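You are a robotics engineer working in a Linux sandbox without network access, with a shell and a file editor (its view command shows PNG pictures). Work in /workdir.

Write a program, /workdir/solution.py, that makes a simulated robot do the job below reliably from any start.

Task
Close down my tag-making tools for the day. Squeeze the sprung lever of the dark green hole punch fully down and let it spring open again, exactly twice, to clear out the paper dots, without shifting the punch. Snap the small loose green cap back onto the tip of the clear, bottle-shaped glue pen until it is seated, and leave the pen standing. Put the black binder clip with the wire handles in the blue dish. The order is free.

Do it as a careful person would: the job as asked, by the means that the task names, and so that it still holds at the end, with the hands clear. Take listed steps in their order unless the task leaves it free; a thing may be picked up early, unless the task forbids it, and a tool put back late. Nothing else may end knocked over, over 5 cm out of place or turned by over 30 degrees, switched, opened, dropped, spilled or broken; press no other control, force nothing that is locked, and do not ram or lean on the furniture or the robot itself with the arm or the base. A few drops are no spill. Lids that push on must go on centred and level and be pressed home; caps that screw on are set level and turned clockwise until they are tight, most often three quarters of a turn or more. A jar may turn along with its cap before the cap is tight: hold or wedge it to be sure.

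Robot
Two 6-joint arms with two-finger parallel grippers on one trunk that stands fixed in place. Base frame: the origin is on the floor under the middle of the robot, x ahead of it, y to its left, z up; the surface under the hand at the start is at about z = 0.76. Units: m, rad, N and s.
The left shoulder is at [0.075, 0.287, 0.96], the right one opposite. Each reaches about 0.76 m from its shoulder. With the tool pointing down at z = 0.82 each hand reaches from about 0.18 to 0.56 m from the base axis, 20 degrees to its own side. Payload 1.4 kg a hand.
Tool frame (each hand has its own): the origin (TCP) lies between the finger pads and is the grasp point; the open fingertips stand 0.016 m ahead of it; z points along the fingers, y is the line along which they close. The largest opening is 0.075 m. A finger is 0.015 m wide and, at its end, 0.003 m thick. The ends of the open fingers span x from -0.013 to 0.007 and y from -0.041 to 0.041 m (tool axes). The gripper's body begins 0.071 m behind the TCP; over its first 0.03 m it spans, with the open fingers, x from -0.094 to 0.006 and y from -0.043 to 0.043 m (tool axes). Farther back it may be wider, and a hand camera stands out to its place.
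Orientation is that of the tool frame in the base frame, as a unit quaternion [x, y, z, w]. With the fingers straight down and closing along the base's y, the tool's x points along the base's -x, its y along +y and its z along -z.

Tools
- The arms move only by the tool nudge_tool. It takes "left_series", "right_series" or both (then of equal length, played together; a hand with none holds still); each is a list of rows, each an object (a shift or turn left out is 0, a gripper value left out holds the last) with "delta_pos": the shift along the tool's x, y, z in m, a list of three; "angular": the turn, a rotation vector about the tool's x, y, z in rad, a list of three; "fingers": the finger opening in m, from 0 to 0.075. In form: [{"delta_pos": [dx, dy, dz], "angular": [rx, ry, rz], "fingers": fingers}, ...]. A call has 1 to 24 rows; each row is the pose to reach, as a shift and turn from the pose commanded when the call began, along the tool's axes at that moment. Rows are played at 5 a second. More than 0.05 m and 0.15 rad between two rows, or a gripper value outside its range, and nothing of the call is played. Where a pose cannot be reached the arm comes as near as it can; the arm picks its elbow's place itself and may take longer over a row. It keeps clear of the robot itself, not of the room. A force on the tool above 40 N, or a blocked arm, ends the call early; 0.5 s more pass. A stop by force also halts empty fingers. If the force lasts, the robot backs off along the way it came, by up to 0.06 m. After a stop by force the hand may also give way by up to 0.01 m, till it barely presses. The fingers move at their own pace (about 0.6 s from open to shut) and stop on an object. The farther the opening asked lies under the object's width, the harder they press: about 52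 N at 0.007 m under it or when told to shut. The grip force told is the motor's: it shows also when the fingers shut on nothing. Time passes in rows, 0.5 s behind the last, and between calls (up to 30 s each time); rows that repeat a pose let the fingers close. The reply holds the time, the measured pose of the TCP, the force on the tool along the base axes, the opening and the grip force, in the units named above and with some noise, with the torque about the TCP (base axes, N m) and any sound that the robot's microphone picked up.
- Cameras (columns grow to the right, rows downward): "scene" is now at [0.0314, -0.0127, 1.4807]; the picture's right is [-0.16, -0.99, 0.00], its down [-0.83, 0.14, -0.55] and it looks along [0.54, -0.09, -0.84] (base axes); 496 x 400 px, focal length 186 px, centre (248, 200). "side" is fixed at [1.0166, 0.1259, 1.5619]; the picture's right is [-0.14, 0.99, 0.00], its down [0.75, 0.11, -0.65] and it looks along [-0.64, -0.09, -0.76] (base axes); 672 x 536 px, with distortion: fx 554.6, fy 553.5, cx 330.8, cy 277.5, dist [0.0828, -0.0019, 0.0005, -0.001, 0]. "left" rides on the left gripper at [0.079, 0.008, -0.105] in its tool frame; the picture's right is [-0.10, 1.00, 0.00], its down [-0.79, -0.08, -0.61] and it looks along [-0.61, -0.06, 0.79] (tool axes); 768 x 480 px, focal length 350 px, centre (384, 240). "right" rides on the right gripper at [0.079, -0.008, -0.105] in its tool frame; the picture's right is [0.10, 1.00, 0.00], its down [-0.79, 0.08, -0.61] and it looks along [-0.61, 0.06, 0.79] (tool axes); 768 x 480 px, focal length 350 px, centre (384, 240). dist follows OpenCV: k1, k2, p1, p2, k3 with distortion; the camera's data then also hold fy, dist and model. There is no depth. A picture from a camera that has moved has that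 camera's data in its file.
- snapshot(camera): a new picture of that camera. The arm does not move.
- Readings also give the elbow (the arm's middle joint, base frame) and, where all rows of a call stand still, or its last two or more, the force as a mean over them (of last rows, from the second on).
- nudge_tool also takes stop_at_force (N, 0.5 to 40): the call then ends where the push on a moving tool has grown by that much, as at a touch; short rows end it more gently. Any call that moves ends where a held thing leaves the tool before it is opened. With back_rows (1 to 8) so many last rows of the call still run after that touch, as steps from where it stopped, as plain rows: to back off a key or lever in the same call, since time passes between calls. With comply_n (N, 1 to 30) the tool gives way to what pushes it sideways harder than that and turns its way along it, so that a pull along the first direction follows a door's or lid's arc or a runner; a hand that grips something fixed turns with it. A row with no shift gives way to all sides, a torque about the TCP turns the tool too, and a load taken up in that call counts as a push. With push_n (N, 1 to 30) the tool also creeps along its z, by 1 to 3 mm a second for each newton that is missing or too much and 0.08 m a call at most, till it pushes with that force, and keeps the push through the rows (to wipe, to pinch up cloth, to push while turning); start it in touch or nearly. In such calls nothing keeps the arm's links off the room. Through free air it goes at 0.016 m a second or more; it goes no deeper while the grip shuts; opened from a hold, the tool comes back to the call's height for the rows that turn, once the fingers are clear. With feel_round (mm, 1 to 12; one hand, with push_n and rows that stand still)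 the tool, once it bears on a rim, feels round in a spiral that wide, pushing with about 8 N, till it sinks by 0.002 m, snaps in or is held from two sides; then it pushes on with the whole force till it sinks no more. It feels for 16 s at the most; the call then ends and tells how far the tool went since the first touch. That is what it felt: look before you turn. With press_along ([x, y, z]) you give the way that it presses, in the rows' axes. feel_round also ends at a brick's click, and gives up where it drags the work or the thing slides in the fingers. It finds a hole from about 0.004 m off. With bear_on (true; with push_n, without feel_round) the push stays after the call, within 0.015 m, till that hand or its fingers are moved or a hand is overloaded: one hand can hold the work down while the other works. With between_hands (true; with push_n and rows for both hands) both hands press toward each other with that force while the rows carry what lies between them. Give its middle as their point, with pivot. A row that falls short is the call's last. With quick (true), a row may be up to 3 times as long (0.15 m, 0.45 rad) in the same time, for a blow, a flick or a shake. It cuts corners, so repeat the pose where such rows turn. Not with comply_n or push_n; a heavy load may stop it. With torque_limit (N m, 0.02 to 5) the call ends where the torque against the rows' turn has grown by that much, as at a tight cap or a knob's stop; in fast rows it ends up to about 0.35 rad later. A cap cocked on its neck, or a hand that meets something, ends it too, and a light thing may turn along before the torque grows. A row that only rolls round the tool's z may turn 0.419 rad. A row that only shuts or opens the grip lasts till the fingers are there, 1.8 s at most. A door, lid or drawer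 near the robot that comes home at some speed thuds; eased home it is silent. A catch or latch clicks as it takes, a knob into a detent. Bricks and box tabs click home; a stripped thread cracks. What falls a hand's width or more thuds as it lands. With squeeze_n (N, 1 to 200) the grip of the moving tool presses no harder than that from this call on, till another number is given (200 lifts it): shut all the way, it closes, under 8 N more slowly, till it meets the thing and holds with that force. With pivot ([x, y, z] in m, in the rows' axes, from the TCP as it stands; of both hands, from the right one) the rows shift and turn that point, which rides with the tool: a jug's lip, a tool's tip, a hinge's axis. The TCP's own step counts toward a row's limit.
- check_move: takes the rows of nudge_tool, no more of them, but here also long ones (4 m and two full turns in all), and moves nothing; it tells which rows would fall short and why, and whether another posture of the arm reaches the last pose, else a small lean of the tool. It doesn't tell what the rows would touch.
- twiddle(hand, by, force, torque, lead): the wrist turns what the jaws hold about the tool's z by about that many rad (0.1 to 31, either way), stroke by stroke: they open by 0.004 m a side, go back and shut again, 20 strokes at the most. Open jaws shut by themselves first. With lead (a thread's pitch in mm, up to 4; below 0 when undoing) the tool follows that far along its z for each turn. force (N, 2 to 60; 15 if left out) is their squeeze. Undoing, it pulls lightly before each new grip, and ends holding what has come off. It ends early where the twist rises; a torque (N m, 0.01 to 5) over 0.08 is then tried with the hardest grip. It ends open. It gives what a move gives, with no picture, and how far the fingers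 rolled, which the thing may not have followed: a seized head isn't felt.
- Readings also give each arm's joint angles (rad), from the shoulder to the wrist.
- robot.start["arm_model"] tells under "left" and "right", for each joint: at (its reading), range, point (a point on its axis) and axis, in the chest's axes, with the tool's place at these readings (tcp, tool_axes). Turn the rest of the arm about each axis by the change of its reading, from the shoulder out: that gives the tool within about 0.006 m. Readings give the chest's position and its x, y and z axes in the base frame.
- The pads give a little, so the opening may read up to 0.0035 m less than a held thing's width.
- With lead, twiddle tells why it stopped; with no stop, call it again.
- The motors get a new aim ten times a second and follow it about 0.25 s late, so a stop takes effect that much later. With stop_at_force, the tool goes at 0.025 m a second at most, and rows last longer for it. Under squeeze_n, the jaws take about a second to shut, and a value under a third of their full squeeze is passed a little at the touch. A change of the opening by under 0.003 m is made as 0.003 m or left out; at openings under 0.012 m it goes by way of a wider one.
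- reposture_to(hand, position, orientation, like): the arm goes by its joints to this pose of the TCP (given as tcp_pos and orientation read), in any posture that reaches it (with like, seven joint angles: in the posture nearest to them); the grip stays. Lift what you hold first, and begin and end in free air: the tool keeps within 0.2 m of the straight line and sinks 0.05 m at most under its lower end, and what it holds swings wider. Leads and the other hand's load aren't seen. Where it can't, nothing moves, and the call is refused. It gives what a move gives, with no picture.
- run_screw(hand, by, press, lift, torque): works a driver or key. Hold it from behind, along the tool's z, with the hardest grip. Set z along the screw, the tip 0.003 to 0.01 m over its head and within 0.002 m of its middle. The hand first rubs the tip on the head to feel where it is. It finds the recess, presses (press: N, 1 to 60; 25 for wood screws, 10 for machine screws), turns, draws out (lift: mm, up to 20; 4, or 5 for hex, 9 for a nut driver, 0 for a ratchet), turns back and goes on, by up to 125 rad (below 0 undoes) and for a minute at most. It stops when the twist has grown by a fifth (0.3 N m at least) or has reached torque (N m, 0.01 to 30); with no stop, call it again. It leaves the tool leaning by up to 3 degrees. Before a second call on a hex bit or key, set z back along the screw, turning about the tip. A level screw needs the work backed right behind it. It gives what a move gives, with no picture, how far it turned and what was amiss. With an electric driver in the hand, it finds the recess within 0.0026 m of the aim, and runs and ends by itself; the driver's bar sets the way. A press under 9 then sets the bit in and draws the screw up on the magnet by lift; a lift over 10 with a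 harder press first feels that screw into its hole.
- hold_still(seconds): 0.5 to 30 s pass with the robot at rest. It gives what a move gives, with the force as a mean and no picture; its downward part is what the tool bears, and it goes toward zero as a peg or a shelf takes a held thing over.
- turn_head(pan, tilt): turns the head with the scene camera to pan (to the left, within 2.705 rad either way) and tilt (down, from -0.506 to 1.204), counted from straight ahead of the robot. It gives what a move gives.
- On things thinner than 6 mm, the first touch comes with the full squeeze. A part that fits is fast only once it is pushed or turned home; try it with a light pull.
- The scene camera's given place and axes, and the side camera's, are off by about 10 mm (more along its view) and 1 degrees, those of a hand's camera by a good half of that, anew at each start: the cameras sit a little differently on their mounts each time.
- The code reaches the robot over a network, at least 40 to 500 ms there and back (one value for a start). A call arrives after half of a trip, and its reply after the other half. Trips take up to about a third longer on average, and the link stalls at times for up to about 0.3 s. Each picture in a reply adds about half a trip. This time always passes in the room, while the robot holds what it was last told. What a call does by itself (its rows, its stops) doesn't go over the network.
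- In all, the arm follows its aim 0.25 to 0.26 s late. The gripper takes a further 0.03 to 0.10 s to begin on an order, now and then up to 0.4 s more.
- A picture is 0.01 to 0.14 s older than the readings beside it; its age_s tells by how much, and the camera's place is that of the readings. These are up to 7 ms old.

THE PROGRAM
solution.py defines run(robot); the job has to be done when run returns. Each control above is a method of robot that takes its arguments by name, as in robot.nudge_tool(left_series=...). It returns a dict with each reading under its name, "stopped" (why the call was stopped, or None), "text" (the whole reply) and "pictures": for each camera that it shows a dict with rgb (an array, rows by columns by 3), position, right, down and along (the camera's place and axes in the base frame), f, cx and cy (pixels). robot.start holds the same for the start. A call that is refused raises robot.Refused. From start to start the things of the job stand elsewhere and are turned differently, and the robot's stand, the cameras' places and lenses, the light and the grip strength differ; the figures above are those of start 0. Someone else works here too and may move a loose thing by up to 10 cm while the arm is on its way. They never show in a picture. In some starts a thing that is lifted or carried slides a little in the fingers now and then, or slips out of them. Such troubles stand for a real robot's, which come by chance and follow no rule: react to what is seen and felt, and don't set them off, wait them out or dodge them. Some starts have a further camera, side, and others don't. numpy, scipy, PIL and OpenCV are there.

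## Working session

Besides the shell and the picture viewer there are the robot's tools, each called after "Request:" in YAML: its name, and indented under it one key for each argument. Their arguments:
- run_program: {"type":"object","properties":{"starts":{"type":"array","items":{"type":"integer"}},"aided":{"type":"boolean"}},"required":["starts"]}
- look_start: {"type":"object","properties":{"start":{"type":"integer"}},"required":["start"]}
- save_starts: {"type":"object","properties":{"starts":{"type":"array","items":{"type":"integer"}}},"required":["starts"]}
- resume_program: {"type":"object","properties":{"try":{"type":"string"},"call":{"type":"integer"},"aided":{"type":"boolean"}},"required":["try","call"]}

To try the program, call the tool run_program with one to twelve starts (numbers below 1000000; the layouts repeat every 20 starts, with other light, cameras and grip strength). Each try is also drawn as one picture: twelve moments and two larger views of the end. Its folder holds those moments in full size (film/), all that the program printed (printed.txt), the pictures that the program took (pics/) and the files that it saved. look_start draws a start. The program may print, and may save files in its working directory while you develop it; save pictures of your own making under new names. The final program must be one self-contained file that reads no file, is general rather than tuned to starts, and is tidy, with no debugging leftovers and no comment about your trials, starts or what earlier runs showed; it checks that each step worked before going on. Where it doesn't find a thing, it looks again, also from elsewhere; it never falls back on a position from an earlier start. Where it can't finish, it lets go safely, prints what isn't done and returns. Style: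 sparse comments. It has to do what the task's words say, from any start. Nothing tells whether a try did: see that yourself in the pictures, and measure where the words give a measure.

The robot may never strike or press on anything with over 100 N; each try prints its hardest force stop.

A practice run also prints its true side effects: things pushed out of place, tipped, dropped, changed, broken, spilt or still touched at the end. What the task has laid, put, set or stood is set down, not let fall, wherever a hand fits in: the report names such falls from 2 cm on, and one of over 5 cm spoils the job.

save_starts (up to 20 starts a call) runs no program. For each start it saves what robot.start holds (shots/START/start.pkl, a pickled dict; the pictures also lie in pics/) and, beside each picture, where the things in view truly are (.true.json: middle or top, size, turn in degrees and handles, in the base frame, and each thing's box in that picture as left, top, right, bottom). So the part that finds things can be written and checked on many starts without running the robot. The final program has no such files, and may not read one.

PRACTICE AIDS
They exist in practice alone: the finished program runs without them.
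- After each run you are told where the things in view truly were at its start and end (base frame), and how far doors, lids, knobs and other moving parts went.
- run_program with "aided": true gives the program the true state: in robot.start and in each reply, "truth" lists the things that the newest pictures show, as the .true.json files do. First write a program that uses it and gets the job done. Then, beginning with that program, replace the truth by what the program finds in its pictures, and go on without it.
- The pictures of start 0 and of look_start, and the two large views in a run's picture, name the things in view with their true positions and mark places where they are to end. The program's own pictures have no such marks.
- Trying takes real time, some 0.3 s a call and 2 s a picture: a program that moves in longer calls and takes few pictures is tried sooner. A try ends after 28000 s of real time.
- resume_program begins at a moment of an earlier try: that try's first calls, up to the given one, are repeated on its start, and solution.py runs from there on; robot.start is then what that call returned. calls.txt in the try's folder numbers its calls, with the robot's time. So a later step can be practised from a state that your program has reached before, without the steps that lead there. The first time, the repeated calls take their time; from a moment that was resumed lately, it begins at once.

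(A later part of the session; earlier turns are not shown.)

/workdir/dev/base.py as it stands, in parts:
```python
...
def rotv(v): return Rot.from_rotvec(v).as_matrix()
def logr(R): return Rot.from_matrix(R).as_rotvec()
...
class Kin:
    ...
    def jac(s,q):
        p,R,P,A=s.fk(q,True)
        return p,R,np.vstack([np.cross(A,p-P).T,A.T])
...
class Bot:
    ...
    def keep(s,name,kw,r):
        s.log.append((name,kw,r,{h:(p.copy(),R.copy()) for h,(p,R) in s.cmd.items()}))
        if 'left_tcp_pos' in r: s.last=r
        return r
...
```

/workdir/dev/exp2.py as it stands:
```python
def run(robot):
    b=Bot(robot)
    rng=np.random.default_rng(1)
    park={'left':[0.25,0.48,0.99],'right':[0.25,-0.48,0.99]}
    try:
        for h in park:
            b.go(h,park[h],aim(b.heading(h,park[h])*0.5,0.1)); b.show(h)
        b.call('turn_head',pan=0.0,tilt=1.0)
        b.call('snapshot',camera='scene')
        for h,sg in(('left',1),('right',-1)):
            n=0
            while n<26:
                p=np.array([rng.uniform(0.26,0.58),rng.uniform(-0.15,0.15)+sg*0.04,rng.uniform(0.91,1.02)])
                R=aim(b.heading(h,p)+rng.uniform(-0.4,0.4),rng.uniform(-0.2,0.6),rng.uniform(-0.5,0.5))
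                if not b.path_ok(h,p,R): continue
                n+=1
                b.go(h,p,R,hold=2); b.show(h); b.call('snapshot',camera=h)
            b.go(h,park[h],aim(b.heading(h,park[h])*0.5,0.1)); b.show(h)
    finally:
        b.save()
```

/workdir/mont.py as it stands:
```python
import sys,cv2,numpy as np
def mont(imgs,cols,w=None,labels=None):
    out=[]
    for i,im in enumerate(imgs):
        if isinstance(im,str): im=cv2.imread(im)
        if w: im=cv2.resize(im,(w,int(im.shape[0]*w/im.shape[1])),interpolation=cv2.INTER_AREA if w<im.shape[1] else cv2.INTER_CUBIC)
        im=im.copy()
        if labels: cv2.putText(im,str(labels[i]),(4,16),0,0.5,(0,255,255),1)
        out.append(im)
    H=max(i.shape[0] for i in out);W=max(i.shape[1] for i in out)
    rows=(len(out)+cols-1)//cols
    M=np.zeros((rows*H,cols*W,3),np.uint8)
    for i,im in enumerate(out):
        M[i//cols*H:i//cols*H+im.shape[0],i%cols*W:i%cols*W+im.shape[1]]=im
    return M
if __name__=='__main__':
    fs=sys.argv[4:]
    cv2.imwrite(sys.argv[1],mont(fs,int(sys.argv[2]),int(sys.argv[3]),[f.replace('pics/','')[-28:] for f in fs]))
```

Request:
run_program:
  starts: [0,20,15]
  aided: true

```text
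start 0: the program ran to its end; ended at 161 s after 110 calls; force stops 0; side effects: none; picture: runs/003_start0/film.png
truly, at the start (base frame, m): punch lever middle [0.333, -0.191, 0.81], turned to -0.0 degrees (shut 0.0, open 22.0); glue pen middle [0.382, -0.062, 0.817], turned -58.0 degrees; binder clip middle [0.433, 0.09, 0.768], turned 45.0 degrees; blue sorting dish middle [0.722, 0.173, 0.776], turned -109.0 degrees; one-hole punch middle [0.322, -0.18, 0.78], turned -135.0 degrees; cap of the glue pen middle [0.481, -0.014, 0.769], turned -135.0 degrees; stapler arm middle [0.461, -0.359, 0.774], turned to -0.0 degrees (shut 0.0, open 7.0); staple magazine middle [0.444, -0.373, 0.774], turned to -0.0 degrees (shut 0.0, open 4.0); rose-gold stapler middle [0.437, -0.382, 0.774], turned -32.0 degrees; cream hang card with a checked header middle [0.582, -0.235, 0.762], turned -130.0 degrees; brown kraft card middle [0.475, -0.388, 0.76], turned -101.0 degrees; plain white card middle [0.608, -0.244, 0.76], turned -142.0 degrees; aged tan card middle [0.547, -0.356, 0.761], turned -180.0 degrees; strip of tape backing middle [0.555, -0.381, 0.762], its own corners [[0.557, -0.366, 0.763], [0.546, -0.392, 0.762], [0.552, -0.396, 0.762], [0.564, -0.368, 0.763]], 100% lying open; blue side tab of the game carton middle [0.662, -0.139, 0.772], turned to -0.0 degrees (shut -5.0, open 150.0); windmill postage stamp middle [0.658, -0.266, 0.762], turned -131.0 degrees
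truly, at the end (base frame, m): punch lever middle [0.333, -0.191, 0.81], turned to -0.0 degrees (shut 0.0, open 22.0); glue pen middle [0.382, -0.062, 0.817], turned -58.0 degrees; binder clip middle [0.433, 0.09, 0.768], turned 45.0 degrees; blue sorting dish middle [0.722, 0.173, 0.776], turned -109.0 degrees; strip of white gauze middle [0.223, -0.477, 0.761], its own corners [[0.257, -0.412, 0.761], [0.16, -0.521, 0.76], [0.187, -0.544, 0.76], [0.283, -0.434, 0.762]], 96% lying open; art brush middle [0.35, -0.612, 0.765], turned -45.0 degrees; rose-gold stapler middle [0.437, -0.382, 0.774], turned -32.0 degrees; staple magazine middle [0.444, -0.373, 0.774], turned to -0.0 degrees (shut 0.0, open 4.0); pale yellow card middle [0.456, -0.495, 0.76], turned -141.0 degrees; stapler arm middle [0.461, -0.359, 0.774], turned to -0.0 degrees (shut 0.0, open 7.0); brown kraft card middle [0.475, -0.388, 0.76], turned -101.0 degrees; cut-out tea card middle [0.488, -0.555, 0.764], turned -149.0 degrees; open white scrap box middle [0.513, -0.565, 0.782], turned -139.0 degrees; narrow dust flap of the white box middle [0.553, -0.515, 0.81], turned to -0.0 degrees (shut 155.0, open 0.0); piece of inked corrugated board middle [0.55, -0.486, 0.762], turned -135.0 degrees; strip of peeled liner middle [0.546, -0.496, 0.764], turned -152.0 degrees
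truly, parts that move: punch lever turns from 0 (shut) to 22 (open) degrees: -0 at the start, -0 to -0 on the way, -0 at the end; stapler arm turns from 0 (shut) to 7 (open) degrees: -0 at the start, -0 to -0 on the way, -0 at the end; staple magazine turns from 0 (shut) to 4 (open) degrees: -0 at the start, -0 to -0 on the way, -0 at the end; blue side tab of the game carton turns from -5 (shut) to 150 (open) degrees: -0 at the start, -0 to -0 on the way, -0 at the end; narrow dust flap of the white box turns from 155 (shut) to 0 (open) degrees: -0 at the start, -0 to -0 on the way, -0 at the end; barcode flap of the game carton turns from -5 (shut) to 150 (open) degrees: -0 at the start, -0 to -0 on the way, -0 at the end
 1.1 -0.8  0.7] dR=[-0.2  0.1 -0.7] F=[1.8, 0.2, 1.5] w=0.075 g=0.0 q=[ 0.689 -0.241  1.916  0.977  1.513 -0.562] pics=[]
84  t=124.3 right p=[ 0.3419 -0.072   0.9704] dp=[-1.5  0.6  1.7] dR=[ 0.  -0.5  0.4] F=[-4.3, -3.6, -2.1] w=0.075 g=0.0 q=[0.663 0.503 1.227 1.384 1.581 0.175] pics=[]
86  t=127.3 right p=[0.4102 0.0458 0.9835] dp=[-1.1 -4.2  2.8] dR=[-0.2  0.  -0.7] F=[-4.1, -4.5, -2.2] w=0.075 g=0.0 q=[ 0.805  0.583  1.091  0.976  1.564 -0.319] pics=[]
88  t=129.7 right p=[ 0.2947 -0.0721  0.9232] dp=[ 1.4 -0.2 -1.9] dR=[-0.3  0.5 -0.4] F=[4.7, 4.2, 2.6] w=0.075 g=0.1 q=[ 0.817  0.155  1.873  0.862  1.567 -0.363] pics=[]
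90  t=132.5 right p=[ 0.4868 -0.0227  0.9605] dp=[-2.3  0.3  3.9] dR=[ 0.1 -0.6 -0.2] F=[-6.8, -2.6, -1.6] w=0.075 g=0.0 q=[ 0.574  0.656  1.061  0.953  1.422 -0.574] pics=[]
92  t=135.0 right p=[0.4377 0.0875 0.9165] dp=[ 0.5 -0.3  6.3] dR=[ 0.6 -0.3  0.2] F=[-4.2, -5.3, -1.8] w=0.075 g=0.2 q=[0.815 1.056 0.49  1.22  1.67  0.162] pics=[]
94  t=137.1 right p=[0.3533 0.0976 0.9344] dp=[ 1.2 -1.3 -4.6] dR=[-0.7  0.5 -0.4] F=[2.5, 3.6, 0.6] w=0.075 g=0.1 q=[0.89  0.541 1.368 0.686 1.457 0.082] pics=[]
96  t=140.1 right p=[ 0.2668 -0.1376  0.9446] dp=[0.3 2.9 0.4] dR=[0.3 0.  0.6] F=[2.1, 1.3, 0.6] w=0.075 g=0.1 q=[0.607 0.047 1.908 1.093 1.557 0.297] pics=[]
98  t=143.6 right p=[ 0.326  -0.0249  0.9953] dp=[-0.4 -3.4 -0.3] dR=[-0.4  0.1 -0.4] F=[-0.6, -1.4, -1.3] w=0.075 g=0.1 q=[ 0.805  0.122  1.669  0.883  1.415 -0.667] pics=[]
100  t=145.9 right p=[ 0.2874 -0.0932  0.9409] dp=[0.5 3.  2.8] dR=[ 0.8 -0.3  0.5] F=[-0.4, 0.4, 1.0] w=0.075 g=0.0 q=[ 0.803  0.192  1.758  1.093  1.552 -0.546] pics=[]
102  t=149.0 right p=[ 0.3736 -0.0914  0.9889] dp=[-4.9  0.6  0. ] dR=[-0.1  0.1  0.7] F=[-4.4, -1.9, -1.4] w=0.075 g=0.1 q=[0.588 0.243 1.513 1.037 1.618 0.171] pics=[]
104  t=151.2 right p=[ 0.3056 -0.0626  0.9672] dp=[ 1.4  0.1 -1.6] dR=[-0.3  0.1 -0.3] F=[2.4, 1.1, 0.7] w=0.075 g=0.0 q=[0.771 0.18  1.667 1.023 1.59  0.052] pics=[]
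106  t=153.5 right p=[0.3925 0.0132 0.9488] dp=[ 0.1 -2.8  2.6] dR=[-0.  -0.4 -0.4] F=[-5.4, -7.8, -2.9] w=0.075 g=0.0 q=[ 0.789  0.518  1.304  0.934  1.557 -0.417] pics=[]
108  t=157.0 right p=[ 0.509  -0.0377  0.938 ] dp=[-3.3  1.7  3.1] dR=[ 0.3 -0.1  0.7] F=[-6.4, -4.2, -2.4] w=0.075 g=0.1 q=[0.536 0.665 1.148 0.82  1.728 0.539] pics=[]
110  t=160.7 right p=[ 0.2497 -0.4783  0.9886] dp=[-0.3  1.7 -1.4] dR=[ 0.  -0.2 -0.1] F=[-1.1, 4.2, -2.3] w=0.075 g=0.1 q=[-0.721  0.023  1.756  1.265  1.534 -0.339] pics=[]

start 20: the program ran to its end; ended at 145 s after 110 calls; force stops 0; side effects: none; picture: runs/003_start20/film.png
truly, at the start (base frame, m): punch lever middle [0.333, -0.191, 0.81], turned to -0.0 degrees (shut 0.0, open 22.0); glue pen middle [0.382, -0.062, 0.817], turned -58.0 degrees; binder clip middle [0.433, 0.09, 0.768], turned 45.0 degrees; blue sorting dish middle [0.722, 0.173, 0.776], turned -109.0 degrees; strip of white gauze middle [0.223, -0.477, 0.761], its own corners [[0.257, -0.412, 0.761], [0.16, -0.521, 0.76], [0.187, -0.544, 0.76], [0.283, -0.434, 0.762]], 96% lying open; rose-gold stapler middle [0.437, -0.382, 0.774], turned -32.0 degrees; art brush middle [0.35, -0.612, 0.765], turned -45.0 degrees; staple magazine middle [0.444, -0.373, 0.774], turned to -0.0 degrees (shut 0.0, open 4.0); pale yellow card middle [0.456, -0.495, 0.76], turned -141.0 degrees; stapler arm middle [0.461, -0.359, 0.774], turned to -0.0 degrees (shut 0.0, open 7.0); brown kraft card middle [0.475, -0.388, 0.76], turned -101.0 degrees; cap of the glue pen middle [0.481, -0.014, 0.769], turned -135.0 degrees; cut-out tea card middle [0.488, -0.555, 0.764], turned -149.0 degrees; open white scrap box middle [0.512, -0.565, 0.782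], turned -139.0 degrees; narrow dust flap of the white box middle [0.553, -0.515, 0.81], turned to -0.0 degrees (shut 155.0, open 0.0); piece of inked corrugated board middle [0.55, -0.486, 0.762], turned -135.0 degrees
truly, at the end (base frame, m): punch lever middle [0.333, -0.191, 0.81], turned to -0.0 degrees (shut 0.0, open 22.0); glue pen middle [0.382, -0.062, 0.817], turned -58.0 degrees; binder clip middle [0.433, 0.09, 0.768], turned 45.0 degrees; blue sorting dish middle [0.722, 0.173, 0.776], turned -109.0 degrees; strip of white gauze middle [0.223, -0.477, 0.761], its own corners [[0.257, -0.412, 0.761], [0.16, -0.521, 0.76], [0.187, -0.544, 0.76], [0.283, -0.434, 0.762]], 96% lying open; art brush middle [0.35, -0.612, 0.765], turned -45.0 degrees; rose-gold stapler middle [0.437, -0.382, 0.774], turned -32.0 degrees; staple magazine middle [0.444, -0.373, 0.774], turned to -0.0 degrees (shut 0.0, open 4.0); pale yellow card middle [0.456, -0.495, 0.76], turned -141.0 degrees; stapler arm middle [0.461, -0.359, 0.774], turned to -0.0 degrees (shut 0.0, open 7.0); brown kraft card middle [0.475, -0.388, 0.76], turned -101.0 degrees; cut-out tea card middle [0.488, -0.555, 0.764], turned -149.0 degrees; open white scrap box middle [0.512, -0.565, 0.782], turned -139.0 degrees; narrow dust flap of the white box middle [0.553, -0.515, 0.81], turned to -0.0 degrees (shut 155.0, open 0.0); piece of inked corrugated board middle [0.55, -0.486, 0.762], turned -135.0 degrees; strip of peeled liner middle [0.545, -0.497, 0.764], turned -152.0 degrees
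truly, parts that move: punch lever turns from 0 (shut) to 22 (open) degrees: -0 at the start, -0 to -0 on the way, -0 at the end; staple magazine turns from 0 (shut) to 4 (open) degrees: -0 at the start, -0 to -0 on the way, -0 at the end; stapler arm turns from 0 (shut) to 7 (open) degrees: -0 at the start, -0 to -0 on the way, -0 at the end; narrow dust flap of the white box turns from 155 (shut) to 0 (open) degrees: -0 at the start, -0 to -0 on the way, -0 at the end; barcode flap of the game carton turns from -5 (shut) to 150 (open) degrees: -0 at the start, -0 to -0 on the way, -0 at the end; blue side tab of the game carton turns from -5 (shut) to 150 (open) degrees: -0 at the start, -0 to -0 on the way, -0 at the end
] dR=[-0.5  0.2 -0.3] F=[2.3, 2.4, 2.0] w=0.0751 g=0.2 q=[ 0.688 -0.237  1.916  0.981  1.511 -0.569] pics=[]
84  t=112.1 right p=[ 0.3421 -0.0728  0.9698] dp=[-1.3 -0.2  1.1] dR=[-0.1 -0.6  0.6] F=[-3.0, -1.8, -2.0] w=0.0751 g=0.1 q=[0.663 0.503 1.227 1.382 1.581 0.169] pics=[]
86  t=114.8 right p=[0.4109 0.0461 0.9846] dp=[-0.4 -3.9  3.9] dR=[-0.1 -0.4 -0.4] F=[-2.0, -2.8, -0.8] w=0.0751 g=0.0 q=[ 0.805  0.579  1.093  0.972  1.566 -0.325] pics=[]
88  t=117.0 right p=[ 0.2945 -0.0705  0.924 ] dp=[ 1.2  1.4 -1.1] dR=[-0.3  0.5 -0.3] F=[3.2, 2.8, 1.2] w=0.0751 g=0.0 q=[ 0.822  0.159  1.866  0.866  1.571 -0.361] pics=[]
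90  t=119.5 right p=[ 0.4882 -0.022   0.9596] dp=[-0.9  1.   3. ] dR=[-0.1 -0.6  0.1] F=[-4.5, -2.6, -1.7] w=0.0751 g=0.0 q=[ 0.574  0.665  1.051  0.956  1.424 -0.579] pics=[]
92  t=121.8 right p=[0.4378 0.0885 0.9157] dp=[0.6 0.7 5.5] dR=[ 0.6 -0.3  0.2] F=[-1.9, -1.4, 0.5] w=0.0751 g=0.1 q=[0.817 1.07  0.468 1.229 1.67  0.162] pics=[]
94  t=123.6 right p=[0.3524 0.099  0.9336] dp=[ 0.3  0.1 -5.4] dR=[-0.4  0.4 -0.3] F=[5.5, 5.6, 1.6] w=0.0751 g=0.0 q=[0.894 0.539 1.375 0.675 1.457 0.084] pics=[]
96  t=126.3 right p=[ 0.2672 -0.1388  0.9424] dp=[ 0.7  1.7 -1.8] dR=[ 0.1 -0.   0.5] F=[0.7, 0.9, -0.3] w=0.0751 g=0.1 q=[0.606 0.049 1.915 1.087 1.56  0.298] pics=[]
98  t=129.6 right p=[ 0.3252 -0.0252  0.995 ] dp=[-1.2 -3.7 -0.6] dR=[-0.5 -0.1 -0.4] F=[-1.8, -3.1, -1.3] w=0.0751 g=0.0 q=[ 0.806  0.117  1.676  0.88   1.417 -0.667] pics=[]
100  t=131.6 right p=[ 0.2877 -0.0931  0.9413] dp=[0.8 3.1 3.2] dR=[ 0.9 -0.8  0.2] F=[-1.4, 0.1, 1.6] w=0.0751 g=0.0 q=[ 0.805  0.187  1.763  1.086  1.557 -0.541] pics=[]
102  t=134.5 right p=[ 0.3741 -0.0922  0.9886] dp=[-4.4 -0.2 -0.3] dR=[0.  0.3 0.6] F=[-0.1, -0.3, 0.6] w=0.0751 g=0.1 q=[0.585 0.244 1.515 1.037 1.616 0.169] pics=[]
104  t=136.4 right p=[ 0.3061 -0.0629  0.9669] dp=[ 1.9 -0.2 -1.9] dR=[-0.5  0.3 -0.2] F=[3.0, 1.7, 1.3] w=0.0751 g=0.0 q=[0.768 0.185 1.663 1.026 1.588 0.051] pics=[]
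106  t=138.4 right p=[0.3914 0.0125 0.9478] dp=[-1.  -3.5  1.6] dR=[-0.1 -0.1 -0.5] F=[-4.6, -5.2, -0.8] w=0.0751 g=0.0 q=[ 0.789  0.517  1.307  0.934  1.553 -0.417] pics=[]
108  t=141.7 right p=[ 0.5091 -0.0377  0.9375] dp=[-3.2  1.7  2.6] dR=[ 0.3 -0.1  0.7] F=[-5.2, -3.2, -0.9] w=0.0751 g=0.2 q=[0.536 0.665 1.147 0.82  1.73  0.541] pics=[]
110  t=145.2 right p=[ 0.2495 -0.4782  0.9889] dp=[-0.5  1.8 -1.1] dR=[-0.2 -0.4  0.1] F=[-3.7, 4.4, -4.6] w=0.0751 g=0.1 q=[-0.721  0.016  1.763  1.26   1.534 -0.342] pics=[]

start 15: the program ran to its end; ended at 159 s after 110 calls; force stops 0; side effects: none; picture: runs/003_start15/film.png
truly, at the start (base frame, m): punch lever middle [0.57, -0.15, 0.81], turned to -0.0 degrees (shut 0.0, open 22.0); glue pen middle [0.42, -0.022, 0.817], turned 6.0 degrees; binder clip middle [0.451, 0.147, 0.768], turned 57.0 degrees; blue sorting dish middle [0.623, 0.196, 0.776], turned -10.0 degrees; cap of the glue pen middle [0.55, 0.08, 0.769], turned -90.0 degrees; one-hole punch middle [0.555, -0.15, 0.78], turned -90.0 degrees
truly, at the end (base frame, m): punch lever middle [0.57, -0.15, 0.81], turned to -0.0 degrees (shut 0.0, open 22.0); glue pen middle [0.42, -0.022, 0.817], turned 6.0 degrees; binder clip middle [0.451, 0.147, 0.768], turned 57.0 degrees; blue sorting dish middle [0.623, 0.196, 0.776], turned -10.0 degrees
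truly, parts that move: punch lever turns from 0 (shut) to 22 (open) degrees: -0 at the start, -0 to -0 on the way, -0 at the end; barcode flap of the game carton turns from -5 (shut) to 150 (open) degrees: -0 at the start, -0 to -0 on the way, -0 at the end; blue side tab of the game carton turns from -5 (shut) to 150 (open) degrees: -0 at the start, -0 to -0 on the way, -0 at the end; stapler arm turns from 0 (shut) to 7 (open) degrees: -0 at the start, -0 to -0 on the way, -0 at the end; staple magazine turns from 0 (shut) to 4 (open) degrees: -0 at the start, -0 to -0 on the way, -0 at the end
0.3  0.  -0.5] F=[1.4, 0.2, 2.2] w=0.0751 g=0.0 q=[ 0.696 -0.237  1.913  0.977  1.517 -0.559] pics=[]
84  t=122.3 right p=[ 0.3422 -0.0748  0.9697] dp=[-1.2 -2.2  1. ] dR=[-0.3 -0.4  0.4] F=[-4.8, -2.4, -2.4] w=0.0751 g=0.1 q=[0.66  0.504 1.229 1.388 1.585 0.171] pics=[]
86  t=125.2 right p=[0.4114 0.0462 0.9824] dp=[ 0.1 -3.8  1.7] dR=[-0.4  0.2 -0.6] F=[-3.9, -4.2, -2.9] w=0.0751 g=0.0 q=[ 0.803  0.59   1.082  0.979  1.564 -0.321] pics=[]
88  t=127.7 right p=[ 0.2949 -0.0732  0.923 ] dp=[ 1.6 -1.3 -2.1] dR=[-0.3  0.3 -0.3] F=[1.6, 0.6, -0.2] w=0.0751 g=0.0 q=[ 0.817  0.152  1.878  0.862  1.571 -0.367] pics=[]
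90  t=130.4 right p=[ 0.4879 -0.0253  0.958 ] dp=[-1.2 -2.3  1.4] dR=[-0.2 -0.4 -0.2] F=[-1.5, -0.8, -0.2] w=0.0751 g=0.0 q=[ 0.569  0.66   1.063  0.953  1.422 -0.579] pics=[]
92  t=132.9 right p=[0.4369 0.0882 0.912 ] dp=[-0.3  0.4  1.8] dR=[ 0.6 -0.3  0.3] F=[-4.3, -6.0, -1.0] w=0.0751 g=0.1 q=[0.819 1.052 0.515 1.203 1.672 0.161] pics=[]
94  t=135.0 right p=[0.3531 0.0981 0.9355] dp=[ 1.  -0.8 -3.5] dR=[-0.5  0.3 -0.5] F=[3.5, 3.9, 0.7] w=0.0751 g=0.0 q=[0.89  0.538 1.37  0.682 1.459 0.084] pics=[]
96  t=138.0 right p=[ 0.2658 -0.1379  0.9413] dp=[-0.7  2.6 -2.9] dR=[0.2 0.  0.5] F=[2.8, 2.7, 1.4] w=0.0751 g=0.1 q=[0.611 0.045 1.922 1.082 1.56  0.302] pics=[]
98  t=141.5 right p=[ 0.3243 -0.0252  0.9934] dp=[-2.1 -3.7 -2.2] dR=[-0.3  0.3 -0.6] F=[-1.4, -2.4, -0.5] w=0.0751 g=0.0 q=[ 0.806  0.117  1.682  0.876  1.414 -0.661] pics=[]
100  t=143.8 right p=[ 0.2874 -0.0953  0.9391] dp=[0.5 0.9 1. ] dR=[ 0.4 -0.2  0.5] F=[-3.7, -2.5, -0.7] w=0.0751 g=0.1 q=[ 0.801  0.192  1.766  1.089  1.559 -0.55 ] pics=[]
102  t=146.9 right p=[ 0.3733 -0.0926  0.9871] dp=[-5.2 -0.6 -1.8] dR=[-0.   0.5  0.8] F=[-3.6, -2.3, -2.0] w=0.0751 g=0.0 q=[0.585 0.243 1.52  1.033 1.613 0.168] pics=[]
104  t=149.0 right p=[ 0.3027 -0.0636  0.9656] dp=[-1.5 -0.9 -3.2] dR=[-0.5  0.4 -0.3] F=[3.1, 2.8, 0.2] w=0.0751 g=0.2 q=[0.773 0.175 1.681 1.021 1.588 0.056] pics=[]
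106  t=151.3 right p=[0.3891 0.0113 0.9458] dp=[-3.3 -4.7 -0.4] dR=[-0.5 -0.1 -0.7] F=[-4.1, -4.2, -1.5] w=0.0751 g=0.0 q=[ 0.792  0.511  1.323  0.929  1.562 -0.408] pics=[]
108  t=154.9 right p=[ 0.5102 -0.0378  0.9377] dp=[-2.1  1.6  2.8] dR=[ 0.2 -0.2  0.7] F=[-6.4, -3.6, -0.9] w=0.0751 g=0.1 q=[0.536 0.672 1.136 0.826 1.731 0.539] pics=[]
110  t=158.6 right p=[ 0.2489 -0.4808  0.9872] dp=[-1.1 -0.8 -2.8] dR=[ 0.2 -0.  -0.3] F=[-1.9, 3.2, -2.9] w=0.0751 g=0.0 q=[-0.73   0.031  1.752  1.265  1.534 -0.344] pics=[]
```

```bash
cd /workdir; cat > dev/stiff.py <<'E'
import sys;sys.path.insert(0,'dev')
from base import *
np.set_printoptions(precision=3,suppress=True,linewidth=200)
for run in sys.argv[1:]:
    L=pickle.load(open(f'runs/{run}/log.pkl','rb'))
    for h in('left','right'):
        k=Kin(L[0][2]['arm_model'][h]);X=[];Y=[];E=[]
        for n,kw,r,cmd in L:
            if n=='nudge_tool' and h+'_series' in kw:
                q=np.array(r[h+'_joint angles'])[[0,1,3,4,5,6]]
                p=np.array(r[h+'_tcp_pos']);R=Rot.from_quat(r[h+'_orientation']).as_matrix()
                pf,Rf,J=k.jac(q)
                E.append(np.r_[(pf-p)*1000,np.degrees(logr(Rf@R.T))])
                dq=np.linalg.solve(J,np.r_[cmd[h][0]-p,logr(cmd[h][1]@R.T)])
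                X.append(dq);Y.append(J.T@np.r_[r[h+'_force'],r[h+'_torque']])
        X=np.array(X);Y=np.array(Y)
        print(run,h,'fk err',np.std(E,0))
        print('  dq mean',X.mean(0)*1000,'sd',X.std(0)*1000)
        print('  tau mean',Y.mean(0),'sd',Y.std(0))
        print('  k',np.array([np.polyfit(X[:,i],Y[:,i],1)[0] for i in range(6)]),'corr',np.array([np.corrcoef(X[:,i],Y[:,i])[0,1] for i in range(6)]))
E
python3 dev/stiff.py 003_start0 003_start20 003_start15; python3 -c "
import pickle
L=pickle.load(open('runs/003_start0/log.pkl','rb'))
print(L[6][2]['truth'][:2]); print(L[6][2]['pictures']['left'].keys(), L[6][2]['taken'], L[3][2]['text'][-200:])"; ls runs/003_start0/pics | head -12; du -sh runs/*; df -h /workdir
```

```text
003_start0 left fk err [0.222 0.245 0.265 0.056 0.07  0.05 ]
  dq mean [ 0.296  4.784 -4.82   0.071 -0.611 -0.603] sd [2.176 9.983 7.481 4.049 4.537 5.222]
  tau mean [ 0.036  0.36   0.786  0.635 -0.011  0.001] sd [0.245 0.561 1.304 1.022 0.102 0.102]
  k [ -42.955   33.441 -114.774  -14.909   -2.345  -11.122] corr [-0.381  0.595 -0.659 -0.059 -0.104 -0.57 ]
003_start0 right fk err [0.236 0.256 0.314 0.063 0.063 0.057]
  dq mean [ 0.022  4.401 -5.04   1.065  0.252 -1.195] sd [ 4.332 10.629  9.23   6.377  6.634  4.628]
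  tau mean [-0.038  0.428  0.813  0.618  0.007  0.016] sd [0.347 0.617 1.442 1.06  0.15  0.101]
  k [ -41.344   40.865 -132.175   81.101   -5.644  -13.948] corr [-0.516  0.704 -0.846  0.488 -0.249 -0.636]
003_start20 left fk err [0.233 0.234 0.277 0.069 0.052 0.051]
  dq mean [ 0.956  5.489 -3.934  0.85  -0.811  0.478] sd [ 2.862 10.394 12.285  6.039  4.293  4.742]
  tau mean [-0.027  0.141  0.416  0.319  0.     0.008] sd [0.255 0.698 1.367 1.046 0.103 0.111]
  k [-41.039  37.707 -91.426  69.953   2.022  -6.594] corr [-0.461  0.561 -0.822  0.404  0.084 -0.281]
003_start20 right fk err [0.173 0.294 0.321 0.059 0.07  0.073]
  dq mean [-1.148  4.087 -5.531  2.092 -0.902 -0.242] sd [ 3.208 10.981  9.321  6.309  5.304  3.97 ]
  tau mean [-0.089  0.275  0.481  0.38   0.039  0.005] sd [0.295 0.666 1.569 1.163 0.113 0.086]
  k [ -53.148   41.414 -131.685   51.38    -5.648   -8.041] corr [-0.578  0.682 -0.782  0.279 -0.264 -0.373]
003_start15 left fk err [0.204 0.325 0.299 0.063 0.075 0.057]
  dq mean [  1.513   7.378 -10.277   4.316   0.098   1.425] sd [ 3.576 11.743 13.87   7.235  5.418  5.017]
  tau mean [ 0.008  0.397  0.729  0.593 -0.005 -0.013] sd [0.231 0.638 1.375 1.077 0.102 0.098]
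  k [-22.758  35.458 -53.012  60.087   1.2    -5.079] corr [-0.353  0.652 -0.535  0.404  0.064 -0.261]
003_start15 right fk err [0.256 0.246 0.242 0.069 0.057 0.054]
  dq mean [-0.999  4.675 -9.373  3.788 -1.153 -1.147] sd [ 3.704 11.314 13.666  9.586  6.145  6.64 ]
  tau mean [-0.026  0.226  0.472  0.404  0.007  0.018] sd [0.251 0.597 1.35  1.021 0.108 0.1  ]
  k [-19.343  22.547 -46.915  24.195  -6.67   -6.803] corr [-0.285  0.427 -0.475  0.227 -0.38  -0.45 ]
[{'name': 'punch lever', 'centre': [0.333, -0.191, 0.81], 'moves': 'turns', 'axis': [0.71, 0.71, 0.0], 'pivot': [0.296, -0.155, 0.794], 'now': -0.0, 'shut_open': [0.0, 22.0]}, {'name': 'glue pen', 'centre': [0.382, -0.062, 0.817], 'size': [0.036, 0.029, 0.114], 'yaw': -58.0, 'tilt': 0, 'foot_top_z': [0.76, 0.873]}]
dict_keys(['position', 'right', 'down', 'along', 'f', 'cx', 'cy', 'age_s', 'rgb'])  0, 1.754, 1.276, 1.55, -0.337]
right_elbow: [0.0799, -0.3172, 1.224]
chest position: [-0.0, 0.0001, 0.9601]
chest axes: [[1.0, 0.0, 0.0], [0.0, 1.0, 0.0], [0.0, 0.0, 1.0]]
head pan, tilt: [0.002, 1.0]
000_left.json
000_left.png
000_right.json
000_right.png
000_scene.json
000_scene.png
000_side.json
000_side.png
005_scene.json
005_scene.png
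007_left.json
007_left.png
32M	runs/002_start0
91M	runs/003_start0
89M	runs/003_start15
95M	runs/003_start20
Filesystem      Size  Used Avail Use% Mounted on
/dev/vda        252G  1.8G   80G   3% /
```

```bash
cd /workdir; cat > dev/plane.py <<'E'
import sys;sys.path.insert(0,'dev');sys.path.insert(0,'.')
from base import *
from mont import mont
np.set_printoptions(precision=3,suppress=True,linewidth=200)
def views(run):
    L=pickle.load(open(f'runs/{run}/log.pkl','rb'));V=[];last=None
    for i,(n,kw,r,cmd) in enumerate(L):
        if 'left_tcp_pos' in r: last=r
        if n=='snapshot' and kw['camera'] in('left','right'):
            h=kw['camera'];P=r['pictures'][h]
            V.append(dict(h=h,i=i,rgb=P['rgb'],c=np.array(P['position']),R=Rot.from_matrix(np.c_[P['right'],P['down'],P['along']]).as_matrix(),
              K=np.array([[P['f'],0,P['cx']-0.5],[0,P['f'],P['cy']-0.5],[0,0,1]]),q=np.array(last[h+'_joint angles'])[[0,1,3,4,5,6]],
              p=np.array(last[h+'_tcp_pos']),T=Rot.from_quat(last[h+'_orientation']).as_matrix(),F=np.r_[last[h+'_force'],last[h+'_torque']],cmd=cmd[h],w=last[h+'_width']))
    return L,V
X0,Y0,RES,NX,NY=0.15,-0.45,0.001,700,900
G=np.array([[0,RES,X0],[RES,0,Y0],[0,0,1]])
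def Hplane(v,c=None,R=None,z=0.76):
    c=v['c'] if c is None else c;R=v['R'] if R is None else R
    return v['K']@R.T@np.array([[1,0,-c[0]],[0,1,-c[1]],[0,0,z-c[2]]])
def rect(v,c=None,R=None):
    H=Hplane(v,c,R)@G
    g=cv2.cvtColor(v['rgb'],cv2.COLOR_RGB2GRAY).astype(np.float32)
    im=cv2.warpPerspective(cv2.GaussianBlur(g,(0,0),0.7),H,(NY,NX),flags=cv2.INTER_LINEAR|cv2.WARP_INVERSE_MAP)
    u,w=np.meshgrid(np.arange(NY),np.arange(NX));d=H[2,0]*u+H[2,1]*w+H[2,2]
    m=cv2.warpPerspective(v['mask'],H,(NY,NX),flags=cv2.INTER_NEAREST|cv2.WARP_INVERSE_MAP)*(d>0.02)*(d<0.55)
    l=np.log(im+5);mf=m.astype(np.float32)
    hp=(l-cv2.GaussianBlur(l*mf,(0,0),5)/(cv2.GaussianBlur(mf,(0,0),5)+1e-6))*mf
    return cv2.GaussianBlur(hp,(0,0),0.8),m
def tablemask(v):
    f=cv2.GaussianBlur(v['rgb'].astype(np.float32),(0,0),1.5)+1
    a=np.log(f[...,0]/f[...,1]);b=np.log(f[...,2]/f[...,1]);l=f.mean(2)
    ok=l>np.percentile(l,60)*0.62
    s=ok&(l>np.percentile(l,60))
    ok&=(np.abs(a-np.median(a[s]))<0.05)&(np.abs(b-np.median(b[s]))<0.06)
    return cv2.erode(ok.astype(np.uint8),np.ones((7,7),np.uint8),borderValue=0)
if __name__=='__main__':
    L,V=views(sys.argv[1]);out=[]
    for v in V[:3]+V[-3:]:
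        v['mask']=tablemask(v)
        hp,m=rect(v);out.append(np.clip(128+hp*4000,0,255).astype(np.uint8)[...,None].repeat(3,2))
    cv2.imwrite('v/a.png',mont(out,3,560))
E
python3 dev/plane.py 003_start0
```

```text
(no output)
```

View /workdir/v/a.png

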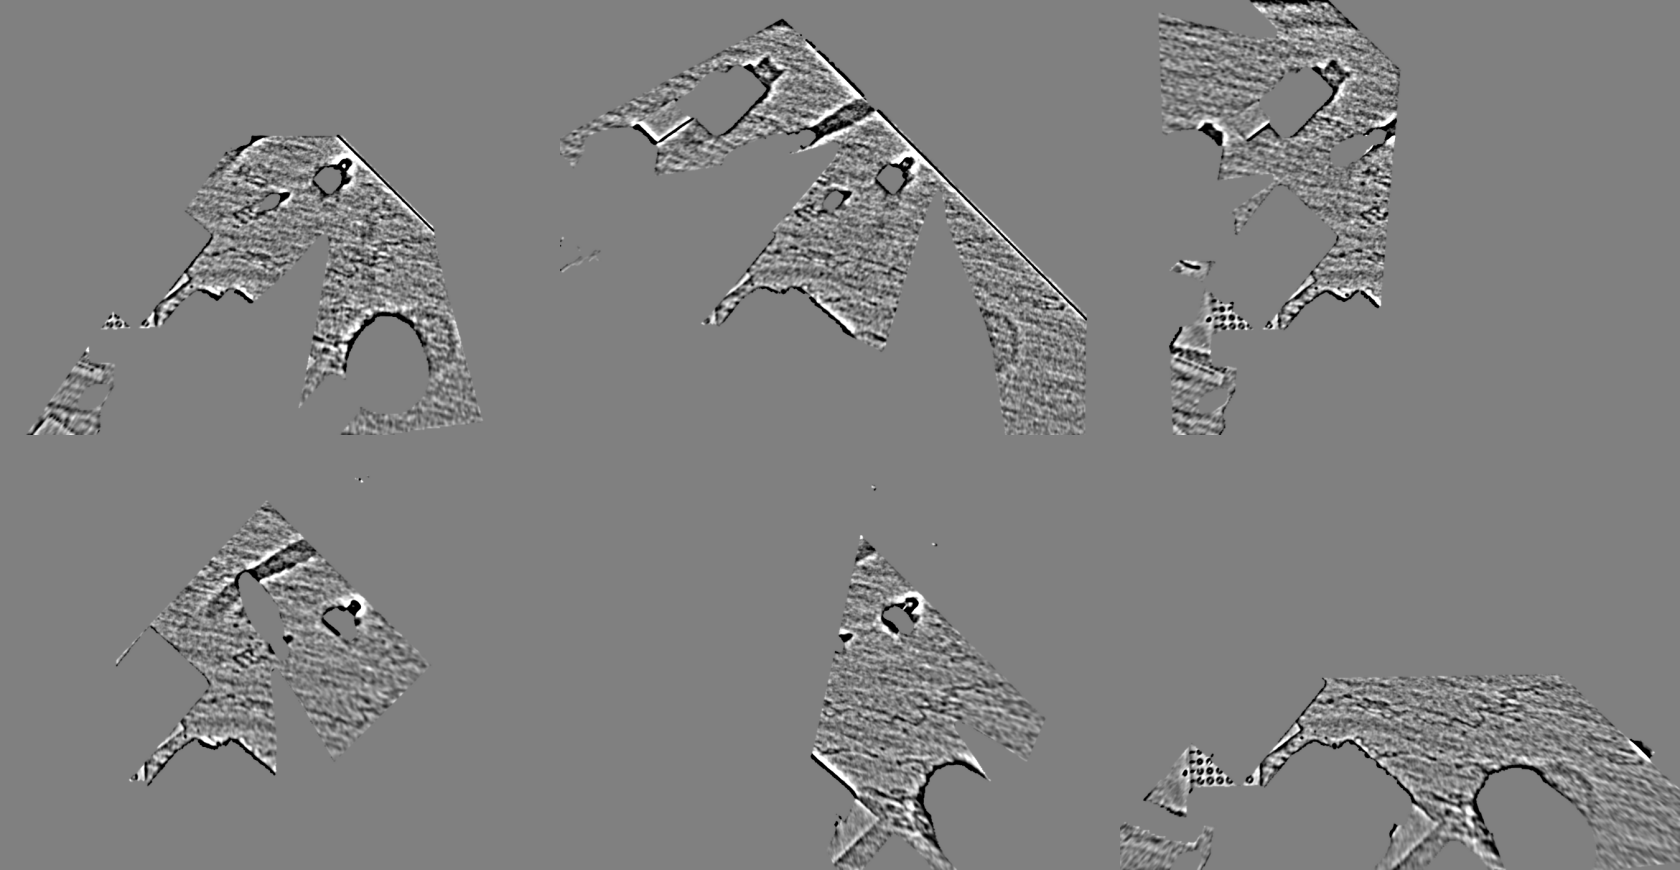

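```bash
cd /workdir; cat > dev/ba.py <<'E'
import sys;sys.path.insert(0,'dev');sys.path.insert(0,'.')
from plane import *
import time
def prep(v):
    hp,m=rect(v,v['c1'],v['R1'])
    s=np.sqrt(cv2.GaussianBlur(hp*hp,(0,0),6)+1e-6)
    v['hp']=np.clip(hp/s,-3,3).astype(np.float32);v['m']=m
    v['core']=cv2.erode(m,np.ones((33,33),np.uint8),borderValue=0);v['H']=Hplane(v,v['c1'],v['R1'])@G
def match(a,b,S,half=18,step=26,nmax=45):
    both=(a['core']&b['m'])[::step,::step]
    pts=np.argwhere(both)*step
    pts=pts[(pts.min(1)>half+S)&(pts[:,0]<NX-half-S-1)&(pts[:,1]<NY-half-S-1)]
    if len(pts)<8: return None
    if len(pts)>nmax: pts=pts[np.random.default_rng(0).permutation(len(pts))[:nmax]]
    A=[];B=[]
    for y,x in pts:
        r=cv2.matchTemplate(b['hp'][y-half-S:y+half+S+1,x-half-S:x+half+S+1],a['hp'][y-half:y+half+1,x-half:x+half+1],cv2.TM_CCORR)/(2*half+1)**2
        _,mx,_,(j,i)=cv2.minMaxLoc(r)
        if mx<0.3 or min(i,j)==0 or max(i,j)==2*S: continue
        w=r[i-1:i+2,j-1:j+2]
        g=np.array([w[1,2]-w[1,0],w[2,1]-w[0,1]])/2;xy=(w[2,2]+w[0,0]-w[0,2]-w[2,0])/4
        Hs=np.array([[w[1,2]+w[1,0]-2*mx,xy],[xy,w[2,1]+w[0,1]-2*mx]])
        if np.linalg.det(Hs)<=0: continue
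        d=-np.linalg.solve(Hs,g)
        if abs(d).max()>1.5: continue
        A.append((x,y));B.append((x+j-S+d[0],y+i-S+d[1]))
    if len(A)<7: return None
    A=np.float32(A);B=np.float32(B)
    H,inl=cv2.findHomography(A,B,cv2.RANSAC,1.3)
    if H is None or inl.sum()<8: return None
    k=inl[:,0]>0
    return cv2.perspectiveTransform(A[k][None],a['H'])[0],cv2.perspectiveTransform(B[k][None],b['H'])[0]
def ground(v,uv):
    d=np.c_[uv,np.ones(len(uv))]@np.linalg.inv(v['K']).T@v['R1'].T
    s=(0.76-v['c1'][2])/d[:,2];r=d*s[:,None]
    P=np.zeros((len(uv),2,3));P[:,0,0]=P[:,1,1]=1;P[:,:,2]=-d[:,:2]/d[:,2:]
    Jw=np.cross(r[:,None,:],P)
    return (v['c1']+r)[:,:2],np.concatenate([P,Jw],2),np.linalg.norm(r,axis=1)
def solve(V,M):
    n=len(V)
    for it in range(8):
        A=np.zeros((6*n,6*n));g=np.zeros(6*n);res=[]
        for (i,j),(ua,ub) in M.items():
            xa,Ja,ra=ground(V[i],ua);xb,Jb,rb=ground(V[j],ub)
            e=xa-xb;s=0.0003*np.maximum(ra,rb)/0.3
            res.append(np.linalg.norm(e,axis=1))
            w=1/s/np.sqrt(1+(res[-1]/s/(2 if it>2 else 20))**2)
            J=(np.concatenate([Ja,-Jb],2)*w[:,None,None]).reshape(-1,12);e=(e*w[:,None]).ravel()
            ix=np.r_[6*i:6*i+6,6*j:6*j+6];A[np.ix_(ix,ix)]+=J.T@J;g[ix]+=J.T@e
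        # gauge: keep the mean height, place and heading
        for i,v in enumerate(V):
            e=np.r_[v['c1']-v['c'],logr(v['R1']@v['R'].T)];w=np.r_[[1/0.02]*3,[1/0.1]*3]**2
            ix=np.arange(6*i,6*i+6);A[ix,ix]+=w;g[ix]+=w*e
        z=np.zeros(6*n);z[2::6]=1/n
        A+=np.outer(z,z)*1e12;g+=z*1e12*np.mean([v['c1'][2]-v['c'][2] for v in V])
        d=-np.linalg.solve(A,g).reshape(n,6)
        for v,x in zip(V,d): v['c1']=v['c1']+x[:3];v['R1']=rotv(x[3:])@v['R1']
    print('pairs',len(M),'res mm',np.percentile(np.concatenate(res),[50,90,99])*1000)
if __name__=='__main__':
  for run in sys.argv[1:]:
    L,V=views(run)
    for v in V: v['mask']=tablemask(v);v['c1']=v['c'].copy();v['R1']=v['R'].copy()
    for S in(32,12,5):
        t=time.time()
        for v in V: prep(v)
        M={}
        for i in range(len(V)):
            for j in range(i):
                if S>20 and (i+j)%2: continue
                m=match(V[i],V[j],S)
                if m: M[i,j]=m
        solve(V,M);print(time.time()-t)
    cnt=np.bincount(np.array(list(M)).ravel(),minlength=len(V))
    for v,c in zip(V,cnt):
        v['n']=c
        for k in('hp','m','core'): del v[k]
    pickle.dump((L[0][2],V,M),open(f'runs/{run}/ba.pkl','wb'))
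    for h in('left','right'):
        E=np.array([np.r_[v['T'].T@(v['c1']-v['c'])*1000,np.degrees(v['T'].T@logr(v['R1']@v['R'].T))] for v in V if v['h']==h and v['n']>3])
        print(run,h,len(E),'mean',E.mean(0),'sd',E.std(0))
E
python3 dev/ba.py 003_start0 003_start20 003_start15
```

```text
pairs 616 res mm [0.128 1.222 2.326]
10.926239252090454
pairs 32 res mm [0.261 0.536 0.964]
5.510295629501343
pairs 194 res mm [0.28  0.719 1.374]
99.70701909065247
003_start0 left 22 mean [ -0.868  -4.288 -10.939   0.316  -1.686   0.248] sd [12.95  20.33  40.643  0.781  0.313  0.198]
003_start0 right 25 mean [-3.799 -0.167 17.17   0.775  0.955 -0.107] sd [16.157 14.852 50.279  0.303  0.231  0.175]
pairs 619 res mm [0.365 0.833 1.352]
10.58810019493103
pairs 1094 res mm [0.323 0.766 1.316]
137.936119556427
pairs 1276 res mm [0.318 0.76  1.275]
143.85875344276428
003_start20 left 26 mean [ 3.528 -2.162  0.249  0.729 -2.298 -0.131] sd [1.548 0.852 1.739 0.9   0.374 0.203]
003_start20 right 26 mean [-2.622 -2.994 -0.478  0.408  0.489  1.057] sd [1.922 2.438 0.714 0.27  0.2   0.176]
pairs 494 res mm [0.075 1.177 2.435]
16.057782888412476
pairs 18 res mm [0.19  0.485 0.839]
5.320570945739746
pairs 119 res mm [0.288 0.742 1.431]
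128.6420214176178
003_start15 left 15 mean [-2.664 -8.136  6.378 -0.411 -1.015 -1.438] sd [4.541 3.677 1.672 0.619 0.443 0.138]
003_start15 right 10 mean [-1.273  4.055 19.765  4.499 -1.969 -0.615] sd [4.622 4.065 4.379 0.666 1.42  0.258]
```

```bash
cd /workdir; python3 - <<'E'
s=open('dev/ba.py').read()
s=s.replace("""            J=(np.concatenate([Ja,-Jb],2)*w[:,None,None]).reshape(-1,12);e=(e*w[:,None]).ravel()""","""            hh=V[i]['c1'][2]+V[j]['c1'][2]-1.52
            J=np.concatenate([Ja,-Jb],2);J[:,:,2]-=e/hh;J[:,:,8]-=e/hh
            J=(J*w[:,None,None]).reshape(-1,12);e=(e*w[:,None]).ravel()""")
s=s.replace("[1/0.02]*3","[1/0.006]*3")
s=s.replace("""        z=np.zeros(6*n);z[2::6]=1/n
        A+=np.outer(z,z)*1e12;g+=z*1e12*np.mean([v['c1'][2]-v['c'][2] for v in V])
""","""        cnt=np.bincount(np.array(list(M)).ravel(),minlength=n)>2
        z=np.zeros(6*n);z[2::6]=cnt/cnt.sum()
        A+=np.outer(z,z)*1e12;g+=z*1e12*np.mean(np.array([v['c1'][2]-v['c'][2] for v in V])[cnt])
""")
s=s.replace("if S>20 and (i+j)%2: continue","if (i+j)%3: continue")
s=s.replace("v['hp']=np.clip(hp/s,-3,3).astype(np.float32)","v['hp']=np.round(np.clip(hp/s,-3,3),3).astype(np.float32)")
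s=s.replace("for S in(32,12,5):","cv2.setNumThreads(1)\n    for S in(32,12,8):")
open('dev/ba.py','w').write(s)
E
OMP_NUM_THREADS=1 OPENBLAS_NUM_THREADS=1 python3 dev/ba.py 003_start0 003_start20 003_start15
```

```text
pairs 416 res mm [0.355 0.81  1.306]
16.81212329864502
pairs 422 res mm [0.311 0.767 1.298]
74.56578993797302
pairs 422 res mm [0.31  0.768 1.307]
72.4902093410492
003_start0 left 26 mean [-1.129  0.668 -1.381  0.51  -1.738  0.614] sd [3.016 2.65  1.947 0.895 0.392 0.229]
003_start0 right 26 mean [-0.357 -0.387  1.717  0.816  0.99   0.304] sd [1.038 1.153 0.916 0.32  0.21  0.144]
pairs 421 res mm [0.363 0.826 1.359]
15.006689310073853
pairs 424 res mm [0.304 0.739 1.283]
73.16980719566345
pairs 424 res mm [0.305 0.744 1.309]
61.84281849861145
003_start20 left 26 mean [ 2.392 -1.37   0.438  0.918 -2.263  0.641] sd [2.025 1.22  1.553 0.921 0.395 0.233]
003_start20 right 26 mean [-1.741 -1.82  -0.834  0.657  0.506  1.815] sd [2.046 2.454 0.673 0.324 0.261 0.29 ]
pairs 336 res mm [0.35  0.82  1.478]
15.51321268081665
pairs 389 res mm [0.298 0.749 1.297]
69.88726353645325
pairs 389 res mm [0.297 0.75  1.322]
62.37554574012756
003_start15 left 26 mean [ 0.641 -5.183 -6.864 -0.261 -0.855 -1.852] sd [4.094 3.981 1.393 0.695 0.484 0.254]
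003_start15 right 24 mean [-2.255 -0.395  8.235  4.478 -1.953 -1.086] sd [2.547 2.574 3.006 0.692 1.361 0.348]
```

```bash
cd /workdir; cat > dev/ba2.py <<'E'
import sys;sys.path.insert(0,'dev');sys.path.insert(0,'.')
from ba import *
# add intrinsics per camera: f, cx, cy, k1, aspect
def und(uv,v,t):
    K=v['K'];x=(uv-K[:2,2]-t[1:3]*100)/K[0,0]/(1+t[0]);r2=(x*x).sum(1,keepdims=True)
    x=x*(1-t[3]*r2-t[5]*r2*r2);x[:,1]*=1+t[4]
    return x*K[0,0]+K[:2,2]
def solve2(V,M):
    n=len(V);NI=6;T={'left':np.zeros(NI),'right':np.zeros(NI)};off={'left':6*n,'right':6*n+NI};N=6*n+2*NI
    for it in range(7):
        A=np.zeros((N,N));g=np.zeros(N);res=[]
        for (i,j),us in M.items():
            o=[]
            for v,u in zip((V[i],V[j]),us):
                t=T[v['h']];x,J,r=ground(v,und(u,v,t))
                Jt=np.stack([(ground(v,und(u,v,t+1e-5*e))[0]-x)/1e-5 for e in np.eye(NI)],2)
                o.append((x,J,r,Jt))
            e=o[0][0]-o[1][0];s=0.0002*np.maximum(o[0][2],o[1][2])/0.3
            res.append(np.linalg.norm(e,axis=1));w=1/s/np.sqrt(1+(res[-1]/s/2)**2)
            hh=V[i]['c1'][2]+V[j]['c1'][2]-1.52
            J=np.concatenate([o[0][1],-o[1][1],o[0][3],-o[1][3]],2);J[:,:,2]-=e/hh;J[:,:,8]-=e/hh
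            J=(J*w[:,None,None]).reshape(-1,12+2*NI);e=(e*w[:,None]).ravel()
            a,b=off[V[i]['h']],off[V[j]['h']]
            ix=np.r_[6*i:6*i+6,6*j:6*j+6,a:a+NI,b:b+NI];np.add.at(A,np.ix_(ix,ix),J.T@J);np.add.at(g,ix,J.T@e)
        for i,v in enumerate(V):
            e=np.r_[v['c1']-v['c'],logr(v['R1']@v['R'].T)];w=np.r_[[1/0.006]*3,[1/0.1]*3]**2
            ix=np.arange(6*i,6*i+6);A[ix,ix]+=w;g[ix]+=w*e
        d=-np.linalg.solve(A,g)
        for v,x in zip(V,d[:6*n].reshape(n,6)): v['c1']=v['c1']+x[:3];v['R1']=rotv(x[3:])@v['R1']
        for h in T: T[h]+=d[off[h]:off[h]+NI]
    print('res',np.percentile(np.concatenate(res),[50,90,99])*1000,{h:t.round(4).tolist() for h,t in T.items()})
    return T
for run in sys.argv[1:]:
    S,V,M=pickle.load(open(f'runs/{run}/ba.pkl','rb'))
    T=solve2(V,M)
    pickle.dump((S,V,M,T),open(f'runs/{run}/ba2.pkl','wb'))
E
export OMP_NUM_THREADS=1 OPENBLAS_NUM_THREADS=1; python3 dev/ba2.py 003_start0 003_start20 003_start15
```

```text
res [0.306 0.749 1.284] {'left': [0.0163, -0.0005, 0.1394, 0.0022, 0.0245, -0.0015], 'right': [0.0191, 0.0037, 0.1748, -0.0005, 0.0327, 0.0002]}
res [0.3   0.728 1.264] {'left': [0.0175, -0.0018, 0.1601, 0.0013, 0.0303, -0.0011], 'right': [0.0151, 0.0016, 0.1333, 0.0003, 0.0257, 0.0001]}
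res [0.293 0.745 1.324] {'left': [0.0094, -0.0016, 0.0766, 0.0016, 0.0124, -0.0012], 'right': [0.0113, -0.0025, 0.0967, -0.0001, 0.0197, 0.0002]}
```

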